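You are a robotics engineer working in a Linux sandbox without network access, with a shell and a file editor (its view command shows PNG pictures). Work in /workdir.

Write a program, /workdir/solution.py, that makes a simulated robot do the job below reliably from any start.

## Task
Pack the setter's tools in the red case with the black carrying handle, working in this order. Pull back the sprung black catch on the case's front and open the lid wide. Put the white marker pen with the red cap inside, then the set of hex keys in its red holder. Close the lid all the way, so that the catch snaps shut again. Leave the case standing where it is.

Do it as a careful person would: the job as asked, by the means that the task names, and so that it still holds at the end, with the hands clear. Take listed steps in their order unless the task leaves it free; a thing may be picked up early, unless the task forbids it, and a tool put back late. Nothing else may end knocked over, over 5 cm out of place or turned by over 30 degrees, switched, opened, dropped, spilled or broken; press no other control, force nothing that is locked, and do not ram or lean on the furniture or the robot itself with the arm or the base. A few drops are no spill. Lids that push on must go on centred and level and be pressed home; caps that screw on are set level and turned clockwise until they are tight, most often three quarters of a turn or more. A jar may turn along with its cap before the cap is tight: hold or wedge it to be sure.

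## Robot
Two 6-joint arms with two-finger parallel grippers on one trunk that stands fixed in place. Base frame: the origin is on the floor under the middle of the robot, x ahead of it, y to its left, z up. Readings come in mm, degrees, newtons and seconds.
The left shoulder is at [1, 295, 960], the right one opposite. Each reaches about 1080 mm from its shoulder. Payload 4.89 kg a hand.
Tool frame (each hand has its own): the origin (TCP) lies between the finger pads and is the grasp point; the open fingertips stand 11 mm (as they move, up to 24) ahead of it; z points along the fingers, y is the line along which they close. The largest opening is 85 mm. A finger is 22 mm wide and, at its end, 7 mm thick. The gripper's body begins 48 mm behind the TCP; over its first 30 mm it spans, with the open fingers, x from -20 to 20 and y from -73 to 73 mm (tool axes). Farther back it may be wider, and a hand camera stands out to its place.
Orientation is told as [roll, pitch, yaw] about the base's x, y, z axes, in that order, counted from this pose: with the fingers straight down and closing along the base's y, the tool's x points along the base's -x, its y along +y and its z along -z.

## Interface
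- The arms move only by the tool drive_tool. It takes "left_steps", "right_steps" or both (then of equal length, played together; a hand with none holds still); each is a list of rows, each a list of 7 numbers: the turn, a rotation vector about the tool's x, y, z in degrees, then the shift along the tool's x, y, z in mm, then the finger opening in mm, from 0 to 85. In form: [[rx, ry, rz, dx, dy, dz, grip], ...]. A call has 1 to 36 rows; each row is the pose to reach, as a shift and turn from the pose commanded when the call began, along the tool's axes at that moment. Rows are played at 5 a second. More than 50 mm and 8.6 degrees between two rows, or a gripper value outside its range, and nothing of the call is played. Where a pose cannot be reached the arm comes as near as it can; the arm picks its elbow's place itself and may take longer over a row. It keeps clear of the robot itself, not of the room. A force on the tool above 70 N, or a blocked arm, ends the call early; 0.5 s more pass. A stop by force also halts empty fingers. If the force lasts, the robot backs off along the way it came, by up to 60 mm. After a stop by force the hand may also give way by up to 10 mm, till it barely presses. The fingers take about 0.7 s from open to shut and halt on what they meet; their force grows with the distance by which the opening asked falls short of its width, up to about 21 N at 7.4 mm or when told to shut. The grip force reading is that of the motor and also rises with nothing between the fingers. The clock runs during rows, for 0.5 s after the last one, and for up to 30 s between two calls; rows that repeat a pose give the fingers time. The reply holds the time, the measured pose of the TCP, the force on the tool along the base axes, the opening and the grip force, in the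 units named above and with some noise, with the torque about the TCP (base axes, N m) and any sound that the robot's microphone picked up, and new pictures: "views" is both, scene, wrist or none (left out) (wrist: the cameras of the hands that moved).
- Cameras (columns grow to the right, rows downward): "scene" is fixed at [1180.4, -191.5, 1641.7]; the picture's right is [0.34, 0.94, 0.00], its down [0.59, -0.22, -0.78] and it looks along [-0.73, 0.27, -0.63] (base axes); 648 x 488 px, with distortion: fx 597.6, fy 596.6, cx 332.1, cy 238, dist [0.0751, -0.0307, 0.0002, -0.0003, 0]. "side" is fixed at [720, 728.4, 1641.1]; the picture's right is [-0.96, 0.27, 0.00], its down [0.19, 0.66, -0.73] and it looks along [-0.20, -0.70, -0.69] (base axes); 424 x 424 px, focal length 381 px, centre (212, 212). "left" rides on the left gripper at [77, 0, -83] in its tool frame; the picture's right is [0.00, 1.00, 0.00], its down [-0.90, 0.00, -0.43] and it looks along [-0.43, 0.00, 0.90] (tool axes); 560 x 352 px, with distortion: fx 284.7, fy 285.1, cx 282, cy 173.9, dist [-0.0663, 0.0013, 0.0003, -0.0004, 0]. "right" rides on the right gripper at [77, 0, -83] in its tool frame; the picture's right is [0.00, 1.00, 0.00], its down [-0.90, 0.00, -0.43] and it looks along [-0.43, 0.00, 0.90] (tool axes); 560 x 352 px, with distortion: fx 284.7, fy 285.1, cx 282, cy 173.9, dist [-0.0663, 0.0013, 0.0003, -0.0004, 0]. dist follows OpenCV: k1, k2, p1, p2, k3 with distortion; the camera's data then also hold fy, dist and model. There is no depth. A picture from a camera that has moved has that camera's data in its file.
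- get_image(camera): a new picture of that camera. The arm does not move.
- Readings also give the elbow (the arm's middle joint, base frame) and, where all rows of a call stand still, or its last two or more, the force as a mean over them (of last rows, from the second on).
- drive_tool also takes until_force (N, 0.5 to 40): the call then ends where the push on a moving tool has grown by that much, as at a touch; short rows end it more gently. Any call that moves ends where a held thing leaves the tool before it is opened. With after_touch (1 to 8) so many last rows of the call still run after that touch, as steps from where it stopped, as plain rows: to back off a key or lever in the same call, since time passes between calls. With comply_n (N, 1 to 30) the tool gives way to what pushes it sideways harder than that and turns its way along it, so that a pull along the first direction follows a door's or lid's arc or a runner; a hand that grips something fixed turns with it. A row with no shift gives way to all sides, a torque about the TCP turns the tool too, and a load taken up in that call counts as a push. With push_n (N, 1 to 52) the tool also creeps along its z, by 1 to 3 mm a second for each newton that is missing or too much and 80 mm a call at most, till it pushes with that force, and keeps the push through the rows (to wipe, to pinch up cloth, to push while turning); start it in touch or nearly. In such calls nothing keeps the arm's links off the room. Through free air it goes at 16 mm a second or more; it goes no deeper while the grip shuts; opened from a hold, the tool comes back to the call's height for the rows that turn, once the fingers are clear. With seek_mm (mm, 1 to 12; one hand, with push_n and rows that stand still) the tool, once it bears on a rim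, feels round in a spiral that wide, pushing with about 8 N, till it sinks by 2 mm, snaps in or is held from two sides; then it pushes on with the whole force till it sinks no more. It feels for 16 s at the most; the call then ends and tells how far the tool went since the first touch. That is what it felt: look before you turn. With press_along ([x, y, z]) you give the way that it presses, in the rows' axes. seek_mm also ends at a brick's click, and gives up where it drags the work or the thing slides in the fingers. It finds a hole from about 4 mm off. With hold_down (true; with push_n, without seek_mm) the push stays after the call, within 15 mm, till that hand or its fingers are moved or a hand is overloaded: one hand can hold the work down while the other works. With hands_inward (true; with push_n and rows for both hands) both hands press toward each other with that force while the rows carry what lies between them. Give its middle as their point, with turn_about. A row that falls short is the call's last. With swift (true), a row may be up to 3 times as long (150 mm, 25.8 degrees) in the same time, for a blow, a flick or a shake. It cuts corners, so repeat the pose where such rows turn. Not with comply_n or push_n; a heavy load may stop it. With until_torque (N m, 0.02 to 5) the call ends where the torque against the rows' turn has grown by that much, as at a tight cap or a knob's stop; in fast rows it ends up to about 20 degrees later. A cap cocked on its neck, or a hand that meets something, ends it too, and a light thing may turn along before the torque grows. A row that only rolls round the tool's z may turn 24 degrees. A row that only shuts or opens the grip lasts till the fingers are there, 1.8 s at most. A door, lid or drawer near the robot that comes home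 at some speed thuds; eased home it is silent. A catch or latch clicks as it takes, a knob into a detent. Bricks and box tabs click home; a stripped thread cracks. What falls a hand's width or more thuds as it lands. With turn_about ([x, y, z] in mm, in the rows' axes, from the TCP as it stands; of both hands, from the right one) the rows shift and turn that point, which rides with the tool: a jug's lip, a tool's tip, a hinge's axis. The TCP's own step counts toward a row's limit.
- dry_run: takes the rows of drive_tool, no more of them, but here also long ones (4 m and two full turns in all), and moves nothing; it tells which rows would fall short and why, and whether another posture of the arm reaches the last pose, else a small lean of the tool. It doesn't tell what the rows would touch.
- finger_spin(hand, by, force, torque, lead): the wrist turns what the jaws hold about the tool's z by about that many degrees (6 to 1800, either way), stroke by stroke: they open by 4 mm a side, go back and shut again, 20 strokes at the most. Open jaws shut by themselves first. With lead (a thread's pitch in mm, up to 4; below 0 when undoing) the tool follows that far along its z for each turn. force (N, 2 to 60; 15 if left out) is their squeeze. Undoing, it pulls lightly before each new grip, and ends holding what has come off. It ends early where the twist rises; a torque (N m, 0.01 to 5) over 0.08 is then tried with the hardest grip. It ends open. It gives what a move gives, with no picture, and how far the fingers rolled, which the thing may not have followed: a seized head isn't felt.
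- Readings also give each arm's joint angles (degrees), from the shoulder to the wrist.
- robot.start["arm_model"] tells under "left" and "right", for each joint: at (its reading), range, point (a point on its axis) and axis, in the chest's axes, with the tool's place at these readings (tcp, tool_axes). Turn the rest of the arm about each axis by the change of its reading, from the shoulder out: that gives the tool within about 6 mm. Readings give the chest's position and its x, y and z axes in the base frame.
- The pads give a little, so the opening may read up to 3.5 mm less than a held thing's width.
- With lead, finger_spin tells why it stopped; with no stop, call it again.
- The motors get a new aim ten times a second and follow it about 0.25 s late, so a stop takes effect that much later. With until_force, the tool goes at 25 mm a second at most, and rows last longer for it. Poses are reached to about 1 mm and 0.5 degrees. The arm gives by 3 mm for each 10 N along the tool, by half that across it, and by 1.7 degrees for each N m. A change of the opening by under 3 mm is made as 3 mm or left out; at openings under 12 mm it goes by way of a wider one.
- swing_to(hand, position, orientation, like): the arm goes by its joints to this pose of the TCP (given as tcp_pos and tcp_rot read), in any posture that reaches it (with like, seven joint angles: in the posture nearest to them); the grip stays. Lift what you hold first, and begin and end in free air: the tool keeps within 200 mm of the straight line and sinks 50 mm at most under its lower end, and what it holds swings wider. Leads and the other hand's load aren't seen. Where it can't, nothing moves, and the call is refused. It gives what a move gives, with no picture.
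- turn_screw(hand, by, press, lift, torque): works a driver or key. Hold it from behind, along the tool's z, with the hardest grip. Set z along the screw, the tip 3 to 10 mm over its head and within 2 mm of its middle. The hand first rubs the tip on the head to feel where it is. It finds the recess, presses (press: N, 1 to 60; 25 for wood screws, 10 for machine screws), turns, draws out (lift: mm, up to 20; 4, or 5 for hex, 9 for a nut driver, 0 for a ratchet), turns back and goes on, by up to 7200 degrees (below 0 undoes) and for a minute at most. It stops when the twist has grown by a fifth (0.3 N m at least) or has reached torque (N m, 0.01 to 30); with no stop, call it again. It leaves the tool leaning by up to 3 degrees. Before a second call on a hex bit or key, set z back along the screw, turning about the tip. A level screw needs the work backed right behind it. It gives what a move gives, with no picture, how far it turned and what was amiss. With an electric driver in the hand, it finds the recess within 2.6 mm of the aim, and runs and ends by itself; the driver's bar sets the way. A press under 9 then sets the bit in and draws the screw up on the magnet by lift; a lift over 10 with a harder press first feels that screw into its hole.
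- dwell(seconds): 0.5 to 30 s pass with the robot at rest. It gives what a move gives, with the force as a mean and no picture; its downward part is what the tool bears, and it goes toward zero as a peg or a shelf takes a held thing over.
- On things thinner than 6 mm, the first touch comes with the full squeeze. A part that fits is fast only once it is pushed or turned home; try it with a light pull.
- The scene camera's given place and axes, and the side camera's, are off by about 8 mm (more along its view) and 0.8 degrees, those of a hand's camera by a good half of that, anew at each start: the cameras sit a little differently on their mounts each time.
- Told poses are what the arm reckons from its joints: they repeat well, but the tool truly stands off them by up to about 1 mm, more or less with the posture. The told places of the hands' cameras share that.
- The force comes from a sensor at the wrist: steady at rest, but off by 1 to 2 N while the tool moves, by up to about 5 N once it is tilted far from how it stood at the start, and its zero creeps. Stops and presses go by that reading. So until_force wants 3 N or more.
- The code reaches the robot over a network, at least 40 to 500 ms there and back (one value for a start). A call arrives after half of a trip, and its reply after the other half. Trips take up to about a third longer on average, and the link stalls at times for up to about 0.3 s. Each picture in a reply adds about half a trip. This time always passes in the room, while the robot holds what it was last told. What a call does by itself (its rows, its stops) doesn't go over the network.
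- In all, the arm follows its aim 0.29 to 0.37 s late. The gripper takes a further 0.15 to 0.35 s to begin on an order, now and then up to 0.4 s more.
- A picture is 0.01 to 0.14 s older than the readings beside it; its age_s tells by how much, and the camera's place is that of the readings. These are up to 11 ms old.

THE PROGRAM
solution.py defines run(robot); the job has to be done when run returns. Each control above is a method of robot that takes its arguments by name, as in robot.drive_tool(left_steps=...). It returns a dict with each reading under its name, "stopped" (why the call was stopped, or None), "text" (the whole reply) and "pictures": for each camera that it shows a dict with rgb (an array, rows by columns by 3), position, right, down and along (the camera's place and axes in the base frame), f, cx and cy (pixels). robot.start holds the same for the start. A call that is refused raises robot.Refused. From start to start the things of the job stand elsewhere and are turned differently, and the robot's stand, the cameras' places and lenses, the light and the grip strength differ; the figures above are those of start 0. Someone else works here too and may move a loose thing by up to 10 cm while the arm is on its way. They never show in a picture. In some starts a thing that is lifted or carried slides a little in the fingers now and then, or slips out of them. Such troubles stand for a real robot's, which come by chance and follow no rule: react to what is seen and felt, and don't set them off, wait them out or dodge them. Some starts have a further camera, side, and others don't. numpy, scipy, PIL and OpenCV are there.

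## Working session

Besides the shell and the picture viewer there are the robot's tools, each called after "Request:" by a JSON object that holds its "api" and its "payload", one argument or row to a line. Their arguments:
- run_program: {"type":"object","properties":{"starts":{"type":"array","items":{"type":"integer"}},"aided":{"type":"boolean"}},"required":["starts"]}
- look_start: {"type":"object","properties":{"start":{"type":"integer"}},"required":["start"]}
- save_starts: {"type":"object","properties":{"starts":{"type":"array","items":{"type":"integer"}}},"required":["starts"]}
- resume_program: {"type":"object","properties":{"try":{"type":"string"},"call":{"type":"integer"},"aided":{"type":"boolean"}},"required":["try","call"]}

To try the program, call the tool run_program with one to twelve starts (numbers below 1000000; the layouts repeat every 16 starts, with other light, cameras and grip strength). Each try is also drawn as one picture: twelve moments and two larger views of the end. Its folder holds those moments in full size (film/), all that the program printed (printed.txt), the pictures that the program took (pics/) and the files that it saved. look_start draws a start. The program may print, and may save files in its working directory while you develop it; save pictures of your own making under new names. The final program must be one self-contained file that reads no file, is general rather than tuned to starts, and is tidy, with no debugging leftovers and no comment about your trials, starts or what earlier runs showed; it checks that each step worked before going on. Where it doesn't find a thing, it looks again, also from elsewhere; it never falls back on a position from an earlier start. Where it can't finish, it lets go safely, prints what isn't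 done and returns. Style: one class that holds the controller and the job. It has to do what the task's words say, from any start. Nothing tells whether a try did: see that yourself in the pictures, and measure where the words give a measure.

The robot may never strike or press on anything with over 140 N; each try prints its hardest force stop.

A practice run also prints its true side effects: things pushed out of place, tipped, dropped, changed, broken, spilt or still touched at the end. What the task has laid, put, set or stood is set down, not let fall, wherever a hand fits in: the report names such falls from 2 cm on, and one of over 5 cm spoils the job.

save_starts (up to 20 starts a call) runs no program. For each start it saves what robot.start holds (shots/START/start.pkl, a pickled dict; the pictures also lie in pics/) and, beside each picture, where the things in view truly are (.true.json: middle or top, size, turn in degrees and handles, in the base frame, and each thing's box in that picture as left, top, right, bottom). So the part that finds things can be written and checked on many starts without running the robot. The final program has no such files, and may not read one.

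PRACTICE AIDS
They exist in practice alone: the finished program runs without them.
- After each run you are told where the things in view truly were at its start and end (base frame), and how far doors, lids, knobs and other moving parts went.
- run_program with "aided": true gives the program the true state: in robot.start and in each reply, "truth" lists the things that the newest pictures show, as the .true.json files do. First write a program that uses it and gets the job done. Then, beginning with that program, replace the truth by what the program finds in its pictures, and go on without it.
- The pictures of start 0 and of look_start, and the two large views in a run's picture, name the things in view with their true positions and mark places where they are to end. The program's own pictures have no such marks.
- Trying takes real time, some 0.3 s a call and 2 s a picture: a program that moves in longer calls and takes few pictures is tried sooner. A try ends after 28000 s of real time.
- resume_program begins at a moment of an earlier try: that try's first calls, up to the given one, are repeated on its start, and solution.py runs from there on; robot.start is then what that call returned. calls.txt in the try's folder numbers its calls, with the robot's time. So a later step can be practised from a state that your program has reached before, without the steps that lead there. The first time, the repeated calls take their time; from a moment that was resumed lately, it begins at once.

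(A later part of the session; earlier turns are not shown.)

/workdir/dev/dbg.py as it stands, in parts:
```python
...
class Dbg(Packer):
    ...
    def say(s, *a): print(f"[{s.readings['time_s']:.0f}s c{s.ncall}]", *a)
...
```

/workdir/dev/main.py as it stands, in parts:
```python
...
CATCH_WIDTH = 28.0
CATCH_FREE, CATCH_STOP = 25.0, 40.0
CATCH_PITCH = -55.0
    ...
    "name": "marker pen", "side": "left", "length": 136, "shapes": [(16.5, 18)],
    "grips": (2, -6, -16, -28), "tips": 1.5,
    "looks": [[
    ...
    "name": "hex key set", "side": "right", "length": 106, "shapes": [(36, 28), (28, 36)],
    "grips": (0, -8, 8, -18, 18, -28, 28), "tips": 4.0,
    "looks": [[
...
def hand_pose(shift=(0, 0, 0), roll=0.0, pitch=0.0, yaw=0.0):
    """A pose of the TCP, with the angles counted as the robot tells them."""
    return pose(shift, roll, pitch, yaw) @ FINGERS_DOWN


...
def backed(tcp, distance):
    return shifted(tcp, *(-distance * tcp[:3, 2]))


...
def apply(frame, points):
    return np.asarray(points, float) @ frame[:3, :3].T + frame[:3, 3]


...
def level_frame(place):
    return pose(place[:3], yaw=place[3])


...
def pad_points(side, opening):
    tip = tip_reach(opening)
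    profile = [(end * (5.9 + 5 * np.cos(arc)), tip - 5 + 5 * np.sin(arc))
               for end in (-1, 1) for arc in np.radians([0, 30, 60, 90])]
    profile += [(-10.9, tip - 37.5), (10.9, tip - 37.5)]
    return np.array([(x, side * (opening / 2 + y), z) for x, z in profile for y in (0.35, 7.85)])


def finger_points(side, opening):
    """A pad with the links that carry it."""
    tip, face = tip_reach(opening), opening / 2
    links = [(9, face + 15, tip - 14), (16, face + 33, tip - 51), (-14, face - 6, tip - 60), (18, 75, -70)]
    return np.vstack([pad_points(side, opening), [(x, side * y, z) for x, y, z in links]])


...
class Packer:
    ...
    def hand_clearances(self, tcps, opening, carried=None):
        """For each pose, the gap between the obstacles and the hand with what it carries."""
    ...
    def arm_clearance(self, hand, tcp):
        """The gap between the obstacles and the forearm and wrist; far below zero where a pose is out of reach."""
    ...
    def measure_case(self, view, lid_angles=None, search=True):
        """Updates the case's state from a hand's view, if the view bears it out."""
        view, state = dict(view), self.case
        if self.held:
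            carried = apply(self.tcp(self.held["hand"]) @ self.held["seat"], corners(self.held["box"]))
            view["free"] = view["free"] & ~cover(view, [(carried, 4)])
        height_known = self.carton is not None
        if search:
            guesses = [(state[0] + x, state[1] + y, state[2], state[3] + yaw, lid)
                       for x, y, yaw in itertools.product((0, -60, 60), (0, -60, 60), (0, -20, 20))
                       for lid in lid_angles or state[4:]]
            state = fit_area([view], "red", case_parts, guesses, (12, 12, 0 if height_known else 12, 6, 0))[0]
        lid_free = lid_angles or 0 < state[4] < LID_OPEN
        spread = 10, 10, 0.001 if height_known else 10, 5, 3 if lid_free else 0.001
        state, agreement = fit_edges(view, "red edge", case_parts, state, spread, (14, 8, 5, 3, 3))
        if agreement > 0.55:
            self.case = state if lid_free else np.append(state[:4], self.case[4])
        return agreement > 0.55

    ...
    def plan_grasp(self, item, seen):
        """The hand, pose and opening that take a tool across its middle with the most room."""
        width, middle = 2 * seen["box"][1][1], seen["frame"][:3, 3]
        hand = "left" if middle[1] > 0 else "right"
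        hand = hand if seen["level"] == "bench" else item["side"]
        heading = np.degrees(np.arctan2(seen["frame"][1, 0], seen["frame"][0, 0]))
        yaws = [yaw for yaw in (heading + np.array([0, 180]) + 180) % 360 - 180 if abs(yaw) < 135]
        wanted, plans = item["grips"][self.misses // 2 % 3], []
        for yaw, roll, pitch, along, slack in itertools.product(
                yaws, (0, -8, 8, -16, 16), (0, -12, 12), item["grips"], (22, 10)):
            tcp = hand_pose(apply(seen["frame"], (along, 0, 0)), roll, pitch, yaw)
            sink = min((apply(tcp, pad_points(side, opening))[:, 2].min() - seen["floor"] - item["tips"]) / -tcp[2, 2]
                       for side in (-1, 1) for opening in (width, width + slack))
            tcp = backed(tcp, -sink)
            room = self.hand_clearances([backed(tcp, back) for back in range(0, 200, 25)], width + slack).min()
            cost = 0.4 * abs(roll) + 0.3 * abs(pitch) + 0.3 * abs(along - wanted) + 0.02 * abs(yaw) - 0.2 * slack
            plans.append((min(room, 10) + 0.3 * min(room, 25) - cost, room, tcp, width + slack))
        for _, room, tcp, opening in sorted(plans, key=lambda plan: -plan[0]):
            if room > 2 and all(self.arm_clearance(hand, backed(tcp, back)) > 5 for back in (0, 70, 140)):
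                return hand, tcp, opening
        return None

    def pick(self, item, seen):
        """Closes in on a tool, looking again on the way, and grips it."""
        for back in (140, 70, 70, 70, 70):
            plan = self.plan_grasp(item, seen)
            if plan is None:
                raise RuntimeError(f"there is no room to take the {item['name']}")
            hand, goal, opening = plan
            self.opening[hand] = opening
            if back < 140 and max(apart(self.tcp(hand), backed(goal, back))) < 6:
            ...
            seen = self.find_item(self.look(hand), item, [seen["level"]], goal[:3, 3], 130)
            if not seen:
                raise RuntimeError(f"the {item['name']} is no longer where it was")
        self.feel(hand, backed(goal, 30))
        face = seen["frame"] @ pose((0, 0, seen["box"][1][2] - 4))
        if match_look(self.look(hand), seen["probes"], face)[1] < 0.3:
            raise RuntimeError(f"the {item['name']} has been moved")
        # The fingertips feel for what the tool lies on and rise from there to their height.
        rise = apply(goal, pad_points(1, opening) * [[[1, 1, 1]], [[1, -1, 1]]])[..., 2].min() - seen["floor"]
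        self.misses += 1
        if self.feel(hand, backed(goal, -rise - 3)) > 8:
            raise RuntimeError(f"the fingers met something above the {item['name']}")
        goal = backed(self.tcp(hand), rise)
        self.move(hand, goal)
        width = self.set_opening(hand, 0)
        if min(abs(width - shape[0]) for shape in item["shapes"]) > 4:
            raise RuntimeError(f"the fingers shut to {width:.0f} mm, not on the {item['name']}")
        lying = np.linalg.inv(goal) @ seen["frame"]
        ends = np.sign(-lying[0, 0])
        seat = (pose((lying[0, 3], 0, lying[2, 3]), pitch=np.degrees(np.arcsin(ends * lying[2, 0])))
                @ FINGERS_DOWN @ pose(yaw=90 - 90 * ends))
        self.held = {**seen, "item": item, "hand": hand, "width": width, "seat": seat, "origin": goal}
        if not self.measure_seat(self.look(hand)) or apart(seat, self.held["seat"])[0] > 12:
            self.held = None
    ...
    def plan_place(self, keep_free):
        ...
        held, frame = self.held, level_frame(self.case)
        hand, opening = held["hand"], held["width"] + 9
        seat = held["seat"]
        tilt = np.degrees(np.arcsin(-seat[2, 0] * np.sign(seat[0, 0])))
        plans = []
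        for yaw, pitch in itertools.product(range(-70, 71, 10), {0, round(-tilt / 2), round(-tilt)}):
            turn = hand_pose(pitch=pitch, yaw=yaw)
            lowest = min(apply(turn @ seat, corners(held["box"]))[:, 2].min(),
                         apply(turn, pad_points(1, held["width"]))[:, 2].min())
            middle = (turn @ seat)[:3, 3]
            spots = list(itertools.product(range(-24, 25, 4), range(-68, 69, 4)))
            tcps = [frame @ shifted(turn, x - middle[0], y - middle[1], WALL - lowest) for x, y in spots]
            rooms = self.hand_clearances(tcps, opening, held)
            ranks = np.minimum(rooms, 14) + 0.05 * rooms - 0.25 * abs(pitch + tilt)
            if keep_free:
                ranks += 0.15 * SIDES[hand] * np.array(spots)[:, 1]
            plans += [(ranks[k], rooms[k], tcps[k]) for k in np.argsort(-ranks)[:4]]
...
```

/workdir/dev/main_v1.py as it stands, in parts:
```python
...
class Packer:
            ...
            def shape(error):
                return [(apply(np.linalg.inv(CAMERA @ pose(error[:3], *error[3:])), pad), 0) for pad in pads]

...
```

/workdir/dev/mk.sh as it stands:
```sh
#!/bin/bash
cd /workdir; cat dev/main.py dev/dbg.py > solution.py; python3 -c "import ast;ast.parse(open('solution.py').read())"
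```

```bash
cd /workdir; python3 - <<'EOF'
s=open('dev/main.py').read()
def rep(a,b,n=1):
    global s
    assert s.count(a)==n,(s.count(a),a)
    s=s.replace(a,b)
def block(start,end,new):
    global s
    i=s.index(start); j=s.index(end,i); s=s[:i]+new+s[j:]
rep('CATCH_FREE, CATCH_STOP = 25.0, 40.0','CATCH_FREE, CATCH_WIDE = 25.0, 36.0')
s=s.replace('CATCH_STOP','CATCH_WIDE')
rep('"grips": (2, -6, -16, -28)','"grips": (2, -6, -16, -28, 38, -42, 52, -54)')
rep('"grips": (0, -8, 8, -18, 18, -28, 28)','"grips": (0, -8, 8, -18, 18, -30, 30, -42, 42)')
rep('''        spread = 10, 10, 0.001 if height_known else 10, 5, 3 if lid_free else 0.001
''','''        spread = (10, 10, 0.001 if height_known else 10, 5 if search or state[4] == 0 else 0.001,
                  3 if lid_free else 0.001)
''')
rep('''        if min(abs(width - shape[0]) for shape in item["shapes"]) > 4:''','''        if not min(item["shapes"])[0] - 4 < width < max(item["shapes"])[0] + 9:''')
block('        wanted, plans = item["grips"]','    def pick','''        wanted = item["grips"][self.misses // 2 % 3]

        def cost(choice):
            yaw, roll, pitch, along, slack = choice
            return 0.4 * abs(roll) + 0.3 * abs(pitch) + 0.3 * abs(along - wanted) + 0.02 * abs(yaw) - 0.2 * slack

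        def comfort(room):
            return min(room, 10) + 0.3 * min(room, 25)

        best, plan = -np.inf, None
        for choice in sorted(itertools.product(yaws, (0, -8, 8, -16, 16, -24, 24), (0, -12, 12, -25, 25),
                                               item["grips"], (22, 10)), key=cost):
            if comfort(np.inf) - cost(choice) <= best:
                break
            yaw, roll, pitch, along, slack = choice
            tcp = hand_pose(apply(seen["frame"], (along, 0, 0)), roll, pitch, yaw)
            lowest = min(lowest_tip(tcp, opening) for opening in (width, width + slack))
            tcp = backed(tcp, (lowest - seen["floor"] - item["tips"]) / tcp[2, 2])
            room = self.hand_clearances([backed(tcp, back) for back in range(0, 200, 25)], width + slack).min()
            if room > 2 and comfort(room) - cost(choice) > best and all(
                    self.arm_clearance(hand, backed(tcp, back)) > 5 for back in (0, 70, 140)):
                best, plan = comfort(room) - cost(choice), (hand, tcp, width + slack)
        return plan

''')
rep('''apply(goal, pad_points(1, opening) * [[[1, 1, 1]], [[1, -1, 1]]])[..., 2].min() - seen["floor"]''','''lowest_tip(goal, opening) - seen["floor"]''')
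rep('''                         apply(turn, pad_points(1, held["width"]))[:, 2].min())''','''                         lowest_tip(turn, held["width"]))''')
rep('''def finger_points(side''','''def lowest_tip(tcp, opening):
    return min(apply(tcp, pad_points(side, opening))[:, 2].min() for side in (-1, 1))


def finger_points(side''')
open('dev/main.py','w').write(s)
EOF
cat > dev/drop.py <<'EOF'


# ---- staged releases, to test the recovery ----
STAGED = 3
_Base = Dbg
class Dbg(_Base):
    def __init__(s, robot):
        super().__init__(robot); s.rng = np.random.default_rng(int(abs(s.tcp("left")[0, 3]) * 1000) + SEED); s.left = {"marker pen": STAGED, "hex key set": STAGED}; s.stage = False
    def place(s, *a):
        s.stage = True
        try: super().place(*a)
        finally: s.stage = False
    def play(s, hand, poses, **o):
        if s.stage and s.held and not o and s.left[s.held["item"]["name"]] and len(poses) > 3:
            far = [k for k, q in enumerate(poses[:-1]) if np.linalg.norm(q[:2, 3] - s.case[:2]) < 260 and q[2, 3] > s.case[2] + 70]
            if far:
                k = min(far[s.rng.integers(len(far))], 30); name = s.held["item"]["name"]; s.left[name] -= 1
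                origin = np.linalg.inv(s.aim[hand]); chunk = poses[:k + 3]
                rows = [[*Rotation.from_matrix(q[:3, :3]).as_rotvec(degrees=True).tolist(), *q[:3, 3].tolist(), 0.0 if i < k else s.held["width"] + 8] for i, q in enumerate(origin @ np.array(chunk))]
                r = s.robot.drive_tool(**{hand + "_steps": rows}); s.readings.update(r); s.aim[hand] = s.tcp(hand); s.ncall += 1
                r = super().play(hand, [s.aim[hand]] * 4, views="both"); t = s.T.get(name)
                s.say("STAGED", name, "at", apply(np.linalg.inv(level_frame(s.case)), chunk[k][:3, 3]), "-> case", apply(np.linalg.inv(level_frame(s.case)), t["centre"]), round(t["yaw"] - s.case[3]),
                      "carton", apply(np.linalg.inv(level_frame(s.carton)), t["centre"]), t["yaw"], "tilt", t["tilt"], t["foot_top_z"])
                return r
        return super().play(hand, poses, **o)
EOF
cat > dev/mkd.sh <<'EOF'
#!/bin/bash
cd /workdir; (cat dev/main.py dev/dbg.py; echo "SEED = ${1:-0}"; cat dev/drop.py) > solution.py; python3 -c "import ast;ast.parse(open('solution.py').read())"
EOF
chmod +x dev/mkd.sh; dev/mkd.sh 0
```

```text
(no output)
```

Request:
{"api": "run_program", "payload": {
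  "starts": [9,11,13,15,6,8],
  "aided": true
}}

```text
start 9: the program ran to its end; ended at 961 s after 384 calls; force stops 0; side effects: paint marker was dropped, not set down; hex keys was dropped, not set down; marker pen was let fall 7 cm into its place; hex key set was let fall 9 cm into its place; picture: runs/015_start9/film.png
truly, at the start (base frame, mm): tip case lid middle [693.0, 56.0, 1026.0], turned to -0.0 degrees (shut 0.0, open 100.0); marker pen middle [683.0, 409.0, 829.0], turned -167.0 degrees; welding tip case middle [695.0, 56.0, 983.0], turned -93.0 degrees; hex key set middle [625.0, -536.0, 834.0], turned -63.0 degrees; tip case catch middle [615.0, 60.0, 1003.0], turned to -0.0 degrees (shut 0.0, open 40.0)
truly, at the end (base frame, mm): tip case lid middle [793.0, 52.0, 1084.0], turned to 100.0 degrees (shut 0.0, open 100.0); marker pen middle [692.0, 94.0, 963.0], turned -53.0 degrees; welding tip case middle [695.0, 57.0, 983.0], turned -93.0 degrees; hex key set middle [640.0, -92.0, 968.0], turned -25.0 degrees; tip case catch middle [785.0, 52.0, 1165.0], turned to -0.0 degrees (shut 0.0, open 40.0); taped carton middle [700.0, 0.0, 885.0], turned -90.0 degrees; round table power switch middle [831.0, 302.0, 872.0], turned to 0.0 degrees (shut 0.0, open 90.0); round table index button middle [831.0, 241.0, 865.0], slid to -0.0 (shut 0.0, open 4.0); steel flange middle [887.0, 525.0, 891.0], turned -90.0 degrees
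truly, parts that move: tip case lid turns from 0 (shut) to 100 (open) degrees: -0 at the start, -0 to 100 on the way, 100 at the end; tip case catch turns from 0 (shut) to 40 (open) degrees: -0 at the start, -0 to -0 on the way, -0 at the end; round table power switch turns from 0 (shut) to 90 (open) degrees: 0 at the start, 0 to 0 on the way, 0 at the end; round table index button slides from 0 (shut) to 4 (open) mm: -0 at the start, -0 to -0 on the way, -0 at the end; gauge plunger slides from 0 (shut) to 70 (open) mm: 0 at the start, 0 to 0 on the way, 0 at the end; small round table turns from 0 (shut) to 360 (open) degrees: -0 at the start, -0 to -0 on the way, -0 at the end; reset button slides from 0 (shut) to 4 (open) mm: -0 at the start, -0 to -0 on the way, -0 at the end; first press button slides from 0 (shut) to 4 (open) mm: -0 at the start, -0 to -0 on the way, -0 at the end
o longer where it was. the hex key set is no longer where it was. the hex key set is no longer where it was. the hex key set is no longer where it was. the hex key set is no longer where it was. the hex key set is no longer where it was. the hex key set is no longer where it was. the hex key set is no longer where it was. the hex key set is no longer where it was. the hex key set is no longer where it was. the hex key set is no longer where it was. the hex key set is no longer where it was. the hex key set is no longer where it was. packing the hex key set, closing the lid, clearing the hands.

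start 11: the program ran to its end; ended at 1350 s after 474 calls; force stops 0; side effects: none; picture: runs/015_start11/film.png
truly, at the start (base frame, mm): tip case lid middle [646.0, 49.0, 1026.0], turned to -0.0 degrees (shut 0.0, open 100.0); marker pen middle [660.0, 256.0, 829.0], turned 144.0 degrees; welding tip case middle [647.0, 48.0, 983.0], turned -132.0 degrees; hex key set middle [674.0, -362.0, 834.0], turned -175.0 degrees; tip case catch middle [587.0, 102.0, 1003.0], turned to -0.0 degrees (shut 0.0, open 40.0)
truly, at the end (base frame, mm): tip case lid middle [721.0, -16.0, 1084.0], turned to 100.0 degrees (shut 0.0, open 100.0); marker pen middle [662.0, 163.0, 1024.0], turned 167.0 degrees; welding tip case middle [647.0, 48.0, 983.0], turned -131.0 degrees; hex key set middle [674.0, -362.0, 834.0], turned -175.0 degrees; tip case catch middle [715.0, -11.0, 1165.0], turned to -0.0 degrees (shut 0.0, open 40.0); taped carton middle [650.0, 0.0, 885.0], turned -90.0 degrees; arbor press ram middle [1028.0, -280.0, 991.0], slid to 0.0 (shut 0.0, open 42.0); round table power switch middle [781.0, 302.0, 872.0], turned to 0.0 degrees (shut 0.0, open 90.0); brass nut middle [868.0, -254.0, 830.0], turned -87.0 degrees; arbor press lever middle [1085.0, -359.0, 1148.0], turned to -0.0 degrees (shut 0.0, open 115.0); studded test flange middle [870.0, -300.0, 837.0], turned -87.0 degrees; bare studded flange middle [785.0, -415.0, 837.0], turned -98.0 degrees; brass nut middle [872.0, -346.0, 830.0], turned -87.0 degrees; hole gauge middle [890.0, -160.0, 835.0], turned -90.0 degrees; round table index button middle [781.0, 241.0, 865.0], slid to -0.0 (shut 0.0, open 4.0); first press button middle [931.0, -450.0, 900.0], slid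 to -0.0 (shut 0.0, open 4.0)
truly, parts that move: tip case lid turns from 0 (shut) to 100 (open) degrees: -0 at the start, -0 to 100 on the way, 100 at the end; tip case catch turns from 0 (shut) to 40 (open) degrees: -0 at the start, -0 to -0 on the way, -0 at the end; round table power switch turns from 0 (shut) to 90 (open) degrees: 0 at the start, 0 to 0 on the way, 0 at the end; round table index button slides from 0 (shut) to 4 (open) mm: -0 at the start, -0 to -0 on the way, -0 at the end; gauge plunger slides from 0 (shut) to 70 (open) mm: 0 at the start, 0 to 0 on the way, 0 at the end; scale power button slides from 0 (shut) to 4 (open) mm: -0 at the start, -0 to -0 on the way, -0 at the end; arbor press ram slides from 0 (shut) to 42 (open) mm: 0 at the start, 0 to 0 on the way, 0 at the end; arbor press lever turns from 0 (shut) to 115 (open) degrees: -0 at the start, -0 to -0 on the way, -0 at the end
een. the marker pen is nowhere to be seen. the marker pen is nowhere to be seen. the marker pen is nowhere to be seen. the marker pen is no longer where it was. the marker pen is nowhere to be seen. the marker pen is no longer where it was. the marker pen is no longer where it was. the marker pen is nowhere to be seen. the marker pen is nowhere to be seen. the marker pen is nowhere to be seen. the marker pen is no longer where it was. the marker pen is nowhere to be seen. the marker pen is nowhere to be seen. packing the marker pen, packing the hex key set, closing the lid, clearing the hands.

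start 13: the program ran to its end; ended at 1573 s after 478 calls; force stops 0; side effects: paint marker on the floor; paint marker was dropped, not set down; marker pen was let fall 105 cm into its place; picture: runs/015_start13/film.png
truly, at the start (base frame, mm): tip case lid middle [693.0, 16.0, 1026.0], turned to -0.0 degrees (shut 0.0, open 100.0); marker pen middle [697.0, 403.0, 829.0], turned 12.0 degrees; welding tip case middle [695.0, 16.0, 983.0], turned -72.0 degrees; hex key set middle [725.0, -407.0, 834.0], turned -109.0 degrees; tip case catch middle [619.0, -9.0, 1003.0], turned to -0.0 degrees (shut 0.0, open 40.0); taped carton middle [700.0, 0.0, 885.0], turned -90.0 degrees
truly, at the end (base frame, mm): tip case lid middle [788.0, 47.0, 1084.0], turned to 100.0 degrees (shut 0.0, open 100.0); welding tip case middle [695.0, 16.0, 983.0], turned -72.0 degrees; hex key set middle [725.0, -407.0, 834.0], turned -109.0 degrees; tip case catch middle [780.0, 45.0, 1165.0], turned to -0.0 degrees (shut 0.0, open 40.0); arbor press ram middle [1078.0, -280.0, 991.0], slid to 0.0 (shut 0.0, open 42.0); round table power switch middle [831.0, 302.0, 872.0], turned to 0.0 degrees (shut 0.0, open 90.0); taped carton middle [700.0, 0.0, 885.0], turned -90.0 degrees; brass nut middle [918.0, -254.0, 830.0], turned -87.0 degrees; arbor press lever middle [1135.0, -359.0, 1148.0], turned to -0.0 degrees (shut 0.0, open 115.0); bare studded flange middle [835.0, -415.0, 837.0], turned -98.0 degrees; studded test flange middle [920.0, -300.0, 837.0], turned -87.0 degrees; brass nut middle [922.0, -346.0, 830.0], turned -87.0 degrees; round table index button middle [831.0, 241.0, 865.0], slid to -0.0 (shut 0.0, open 4.0); first press button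 middle [981.0, -450.0, 900.0], slid to -0.0 (shut 0.0, open 4.0); hole gauge middle [940.0, -160.0, 835.0], turned -90.0 degrees
truly, parts that move: tip case lid turns from 0 (shut) to 100 (open) degrees: -0 at the start, -0 to 100 on the way, 100 at the end; tip case catch turns from 0 (shut) to 40 (open) degrees: -0 at the start, -0 to 1.2 on the way, -0 at the end; round table power switch turns from 0 (shut) to 90 (open) degrees: 0 at the start, 0 to 0 on the way, 0 at the end; round table index button slides from 0 (shut) to 4 (open) mm: -0 at the start, -0 to -0 on the way, -0 at the end; gauge plunger slides from 0 (shut) to 70 (open) mm: 0 at the start, 0 to 0 on the way, 0 at the end; small round table turns from 0 (shut) to 360 (open) degrees: -0 at the start, -0 to -0 on the way, -0 at the end; arbor press ram slides from 0 (shut) to 42 (open) mm: 0 at the start, 0 to 0 on the way, 0 at the end; arbor press lever turns from 0 (shut) to 115 (open) degrees: -0 at the start, -0 to -0 on the way, -0 at the end
 to be seen. the marker pen is nowhere to be seen. the marker pen is nowhere to be seen. the marker pen is nowhere to be seen. the marker pen is nowhere to be seen. the marker pen is nowhere to be seen. the marker pen is nowhere to be seen. the marker pen is nowhere to be seen. the marker pen is nowhere to be seen. the marker pen is no longer where it was. the marker pen is no longer where it was. the marker pen is nowhere to be seen. the marker pen is nowhere to be seen. the marker pen is nowhere to be seen. packing the marker pen, packing the hex key set, closing the lid, clearing the hands.

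start 15: the program ran to its end; ended at 1297 s after 452 calls; force stops 0; side effects: paint marker on the floor; picture: runs/015_start15/film.png
truly, at the start (base frame, mm): tip case lid middle [546.0, 24.0, 1026.0], turned to -0.0 degrees (shut 0.0, open 100.0); marker pen middle [536.0, 374.0, 829.0], turned 145.0 degrees; welding tip case middle [548.0, 23.0, 983.0], turned -114.0 degrees; hex key set middle [551.0, -235.0, 834.0], turned -153.0 degrees; tip case catch middle [475.0, 55.0, 1003.0], turned to -0.0 degrees (shut 0.0, open 40.0); taped carton middle [600.0, 0.0, 885.0], turned -90.0 degrees; round table power switch middle [731.0, 302.0, 872.0], turned to 0.0 degrees (shut 0.0, open 90.0)
truly, at the end (base frame, mm): tip case lid middle [635.0, -17.0, 1084.0], turned to 100.0 degrees (shut 0.0, open 100.0); marker pen middle [-139.0, 549.0, 9.0], turned 70.0 degrees; welding tip case middle [545.0, 23.0, 983.0], turned -114.0 degrees; hex key set middle [551.0, -235.0, 834.0], turned -153.0 degrees; tip case catch middle [628.0, -14.0, 1165.0], turned to -0.0 degrees (shut 0.0, open 40.0); taped carton middle [600.0, 0.0, 885.0], turned -90.0 degrees; bare studded flange middle [735.0, -415.0, 837.0], turned -98.0 degrees; brass nut middle [818.0, -254.0, 830.0], turned -87.0 degrees; round table power switch middle [731.0, 302.0, 872.0], turned to 0.0 degrees (shut 0.0, open 90.0); studded test flange middle [820.0, -300.0, 837.0], turned -87.0 degrees; arbor press ram middle [978.0, -280.0, 991.0], slid to 0.0 (shut 0.0, open 42.0); brass nut middle [822.0, -346.0, 830.0], turned -87.0 degrees
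truly, parts that move: tip case lid turns from 0 (shut) to 100 (open) degrees: -0 at the start, -0 to 100 on the way, 100 at the end; tip case catch turns from 0 (shut) to 40 (open) degrees: -0 at the start, -0 to 0.8 on the way, -0 at the end; round table power switch turns from 0 (shut) to 90 (open) degrees: 0 at the start, 0 to 0 on the way, 0 at the end; round table index button slides from 0 (shut) to 4 (open) mm: -0 at the start, -0 to -0 on the way, -0 at the end; gauge plunger slides from 0 (shut) to 70 (open) mm: 0 at the start, 0 to 0 on the way, 0 at the end; small round table turns from 0 (shut) to 360 (open) degrees: -0 at the start, -0 to -0 on the way, -0 at the end; arbor press ram slides from 0 (shut) to 42 (open) mm: 0 at the start, 0 to 0 on the way, 0 at the end
 out of the fingers. the marker pen is nowhere to be seen. the marker pen is nowhere to be seen. the marker pen is nowhere to be seen. the marker pen is nowhere to be seen. the marker pen is nowhere to be seen. the marker pen is nowhere to be seen. the marker pen is nowhere to be seen. the marker pen is nowhere to be seen. the marker pen is nowhere to be seen. the marker pen is nowhere to be seen. the marker pen is nowhere to be seen. the marker pen is nowhere to be seen. the marker pen is nowhere to be seen. packing the marker pen, packing the hex key set, closing the lid, clearing the hands.

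start 6: the program ran to its end; ended at 2169 s after 555 calls; force stops 0; side effects: paint marker was dropped, not set down; hex keys was dropped, not set down; marker pen was let fall 8 cm into its place; hex key set was let fall 8 cm into its place; picture: runs/015_start6/film.png
truly, at the start (base frame, mm): tip case lid middle [662.0, 17.0, 1026.0], turned to -0.0 degrees (shut 0.0, open 100.0); marker pen middle [666.0, 334.0, 829.0], turned -23.0 degrees; welding tip case middle [664.0, 17.0, 983.0], turned -79.0 degrees; hex key set middle [515.0, -305.0, 834.0], turned -164.0 degrees; tip case catch middle [585.0, 2.0, 1003.0], turned to -0.0 degrees (shut 0.0, open 40.0); taped carton middle [650.0, 0.0, 885.0], turned -90.0 degrees
truly, at the end (base frame, mm): tip case lid middle [760.0, 36.0, 1084.0], turned to 100.0 degrees (shut 0.0, open 100.0); marker pen middle [662.0, 65.0, 964.0], turned -27.0 degrees; welding tip case middle [664.0, 17.0, 983.0], turned -78.0 degrees; hex key set middle [677.0, -11.0, 968.0], turned 103.0 degrees; tip case catch middle [752.0, 35.0, 1165.0], turned to -0.0 degrees (shut 0.0, open 40.0); round table power switch middle [781.0, 302.0, 872.0], turned to 0.0 degrees (shut 0.0, open 90.0); round table index button middle [781.0, 241.0, 865.0], slid to -0.0 (shut 0.0, open 4.0); steel flange middle [837.0, 525.0, 891.0], turned -90.0 degrees; stud middle [861.0, 125.0, 840.0], turned -87.0 degrees; stud middle [838.0, 120.0, 831.0], turned 175.0 degrees; taped carton middle [650.0, 0.0, 885.0], turned -90.0 degrees; stud middle [849.0, 111.0, 841.0], turned 88.0 degrees; steel cup middle [860.0, 120.0, 845.0], turned -90.0 degrees; stud middle [853.0, 120.0, 831.0], turned -5.0 degrees; stud middle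 [867.0, 120.0, 831.0], turned 175.0 degrees; stud middle [882.0, 120.0, 831.0], turned -5.0 degrees
truly, parts that move: tip case lid turns from 0 (shut) to 100 (open) degrees: -0 at the start, -0 to 100 on the way, 100 at the end; tip case catch turns from 0 (shut) to 40 (open) degrees: -0 at the start, -0 to -0 on the way, -0 at the end; round table power switch turns from 0 (shut) to 90 (open) degrees: 0 at the start, 0 to 0 on the way, 0 at the end; round table index button slides from 0 (shut) to 4 (open) mm: -0 at the start, -0 to -0 on the way, -0 at the end; gauge plunger slides from 0 (shut) to 70 (open) mm: 0 at the start, 0 to 0 on the way, 0 at the end; small round table turns from 0 (shut) to 360 (open) degrees: -0 at the start, -0 to -0 on the way, -0 at the end; upper bench drawer slides from 0 (shut) to 360 (open) mm: 0 at the start, 0 to 0 on the way, 0 at the end; arbor press ram slides from 0 (shut) to 42 (open) mm: 0 at the start, 0 to 0 on the way, 0 at the end
 key set is nowhere to be seen. the hex key set is nowhere to be seen. the hex key set is nowhere to be seen. the hex key set is nowhere to be seen. the hex key set is nowhere to be seen. the hex key set is nowhere to be seen. the hex key set is nowhere to be seen. the hex key set is nowhere to be seen. the hex key set is nowhere to be seen. the hex key set is nowhere to be seen. the hex key set is nowhere to be seen. the hex key set is nowhere to be seen. the hex key set is nowhere to be seen. the hex key set is nowhere to be seen. packing the hex key set, closing the lid, clearing the hands.

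start 8: the program ran to its end; ended at 908 s after 342 calls; force stops 0; side effects: paint marker was dropped, not set down; marker pen was let fall 19 cm into its place; picture: runs/015_start8/film.png
truly, at the start (base frame, mm): tip case lid middle [640.0, -76.0, 1026.0], turned to -0.0 degrees (shut 0.0, open 100.0); marker pen middle [628.0, 213.0, 829.0], turned 129.0 degrees; welding tip case middle [642.0, -76.0, 983.0], turned -113.0 degrees; hex key set middle [686.0, -442.0, 834.0], turned 136.0 degrees; tip case catch middle [569.0, -45.0, 1003.0], turned to -0.0 degrees (shut 0.0, open 40.0); taped carton middle [700.0, -50.0, 885.0], turned -90.0 degrees
truly, at the end (base frame, mm): tip case lid middle [734.0, -118.0, 1084.0], turned to 100.0 degrees (shut 0.0, open 100.0); marker pen middle [773.0, 242.0, 829.0], turned -99.0 degrees; welding tip case middle [644.0, -78.0, 983.0], turned -114.0 degrees; hex key set middle [686.0, -442.0, 834.0], turned 136.0 degrees; round table power switch middle [831.0, 252.0, 872.0], turned to 0.0 degrees (shut 0.0, open 90.0); round table index button middle [831.0, 191.0, 865.0], slid to -0.0 (shut 0.0, open 4.0); stud middle [888.0, 70.0, 831.0], turned 175.0 degrees; stud middle [911.0, 75.0, 840.0], turned -87.0 degrees; steel cup middle [910.0, 70.0, 845.0], turned -90.0 degrees; stud middle [899.0, 61.0, 841.0], turned 88.0 degrees; stud middle [903.0, 70.0, 831.0], turned -5.0 degrees; stud middle [917.0, 70.0, 831.0], turned 175.0 degrees; stud middle [932.0, 70.0, 831.0], turned -5.0 degrees; taped carton middle [700.0, -50.0, 885.0], turned -90.0 degrees; tip case catch middle [726.0, -114.0, 1165.0], turned to -0.0 degrees (shut 0.0, open 40.0); small round table middle [1015.0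, 475.0, 882.0], turned to -0.0 degrees (shut 0.0, open 360.0)
truly, parts that move: tip case lid turns from 0 (shut) to 100 (open) degrees: -0 at the start, -0 to 100 on the way, 100 at the end; tip case catch turns from 0 (shut) to 40 (open) degrees: -0 at the start, -0 to -0 on the way, -0 at the end; round table power switch turns from 0 (shut) to 90 (open) degrees: 0 at the start, 0 to 0 on the way, 0 at the end; round table index button slides from 0 (shut) to 4 (open) mm: -0 at the start, -0 to -0 on the way, -0 at the end; gauge plunger slides from 0 (shut) to 70 (open) mm: 0 at the start, 0 to 0 on the way, 0 at the end; scale power button slides from 0 (shut) to 4 (open) mm: -0 at the start, -0 to -0 on the way, -0 at the end; small round table turns from 0 (shut) to 360 (open) degrees: -0 at the start, -0 to -0 on the way, -0 at the end
et something above the marker pen. the fingers met something above the marker pen. the fingers met something above the marker pen. the fingers met something above the marker pen. the fingers met something above the marker pen. the fingers met something above the marker pen. the fingers met something above the marker pen. the fingers met something above the marker pen. the fingers met something above the marker pen. the fingers met something above the marker pen. the fingers met something above the marker pen. packing the marker pen, packing the hex key set, closing the lid, clearing the hands.
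```

```bash
cd /workdir; f() { sed 's/array//g; s/np.float64//g; s/  */ /g' | cut -c1-190; }; for s in 9 11 13 15 6 8; do echo == $s; grep "STAGED\|STOP\|Trouble" runs/015_start$s/trace.txt | sed 's/Trouble packing the [a-z ]*: //; s/STOP stopped in row/STOP/; s/the commanded.*//' | uniq -c | head -16 | f; done
```

```text
== 9
 1 [103s c51] STAGED marker pen at [-10.8 139.1 130. ] -> case [ -56.2 208. -121. ] -45 carton [ -54. 269.2 -121. ] -48.0 tilt 54 [814.0, 842.0]
 1 the marker pen slipped out of the fingers.
 1 [156s c75] STAGED marker pen at [ 0.9 30.9 130. ] -> case [-2. 34.9 14. ] -49 carton [-9. 93.2 14. ] -52.0 tilt 18 [951.0, 974.0]
 1 the marker pen slipped out of the fingers.
 1 [200s c96] STAGED marker pen at [ -0. 33.4 115.5] -> case [-3.5 34.7 14. ] -48 carton [-11. 93.2 14. ] -51.0 tilt 0 [954.0, 972.0]
 1 the marker pen slipped out of the fingers.
 1 [305s c143] STAGED hex key set at [ -10.2 -154.8 130. ] -> case [ -44.3 -151.9 19. ] -22 carton [-61. -90.8 19. ] -25.0 tilt 90 [950.0, 986.0]
 1 the hex key set slipped out of the fingers.
 15 the hex key set is no longer where it was.
== 11
 1 [103s c49] STAGED marker pen at [-55. 87.4 130. ] -> case [-60.9 95.5 74.7] 207 carton [ 10.1 162.4 74.7] 167.0 tilt 0 [1014.0, 1033.0]
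 1 the marker pen slipped out of the fingers.
 5 the marker pen is nowhere to be seen.
 1 the marker pen is no longer where it was.
 1 the marker pen is nowhere to be seen.
 2 the marker pen is no longer where it was.
 3 the marker pen is nowhere to be seen.
 1 the marker pen is no longer where it was.
 2 the marker pen is nowhere to be seen.
== 13
 1 [122s c49] STAGED marker pen at [-90.3 149.9 130. ] -> case [-325.3 249. -940. ] 158 carton [-395.3 149.1 -940. ] 176.0 tilt 179 [-1.0, 18.0]
 1 the marker pen slipped out of the fingers.
 10 the marker pen is nowhere to be seen.
 2 the marker pen is no longer where it was.
 3 the marker pen is nowhere to be seen.
== 15
 1 the marker pen has been moved.
 1 [130s c62] STAGED marker pen at [-88.5 135.3 130. ] -> case [-168.3 217.2 -120.6] -28 carton [-121.3 290.5 -120.6] -52.0 tilt 162 [816.0, 841.0]
 1 the marker pen slipped out of the fingers.
 1 [188s c87] STAGED marker pen at [-73.8 112.3 130. ] -> case [-838.5 202.3 -940.6] 94 carton [-738.3 550.5 -940.6] 70.0 tilt 179 [-1.0, 18.0]
 1 the marker pen slipped out of the fingers.
 13 the marker pen is nowhere to be seen.
== 6
 1 [111s c49] STAGED marker pen at [ -5. 36.2 130. ] -> case [-12.6 39.1 13.5] -52 carton [-9. 52.2 13.5] -40.0 tilt 0 [954.0, 972.0]
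 1 the marker pen slipped out of the fingers.
 1 [157s c70] STAGED marker pen at [-10.5 36.9 93.9] -> case [-14.1 39.2 13.5] -52 carton [-10. 52.2 13.5] -40.0 tilt 0 [954.0, 972.0]
 1 the marker pen slipped out of the fingers.
 1 [208s c94] STAGED marker pen at [-11.9 37. 108.1] -> case [-15.1 39.4 13.5] -52 carton [-11. 52.2 13.5] -40.0 tilt 0 [954.0, 972.0]
 1 the marker pen slipped out of the fingers.
 1 [317s c141] STAGED hex key set at [-144.5 -204.8 130. ] -> case [-148.8 -192.4 -115.5] 140 carton [ -96. -201.8 -115.5] 152.0 tilt 0 [820.0, 848.0]
 1 the hex key set slipped out of the fingers.
 1 [369s c161] STAGED hex key set at [-14.4 -50.4 130. ] -> case [ 7.3 -27.2 18.5] 91 carton [24. -8.8 18.5] 103.0 tilt 180 [954.0, 982.0]
 1 the hex key set slipped out of the fingers.
 14 the hex key set is nowhere to be seen.
== 8
 1 [116s c49] STAGED marker pen at [-80.5 168.8 130. ] -> case [-150.2 265.2 -120.5] -53 carton [ -90. 277.6 -120.5] -77.0 tilt 162 [816.0, 841.0]
 1 the marker pen slipped out of the fingers.
 1 [183s c74] STAGED marker pen at [-43.9 101.2 130. ] -> case [ -9.8 344.9 -120.5] -75 carton [ 69. 292.6 -120.5] -99.0 tilt 162 [816.0, 841.0]
 1 the marker pen slipped out of the fingers.
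 14 the fingers met something above the marker pen.
```

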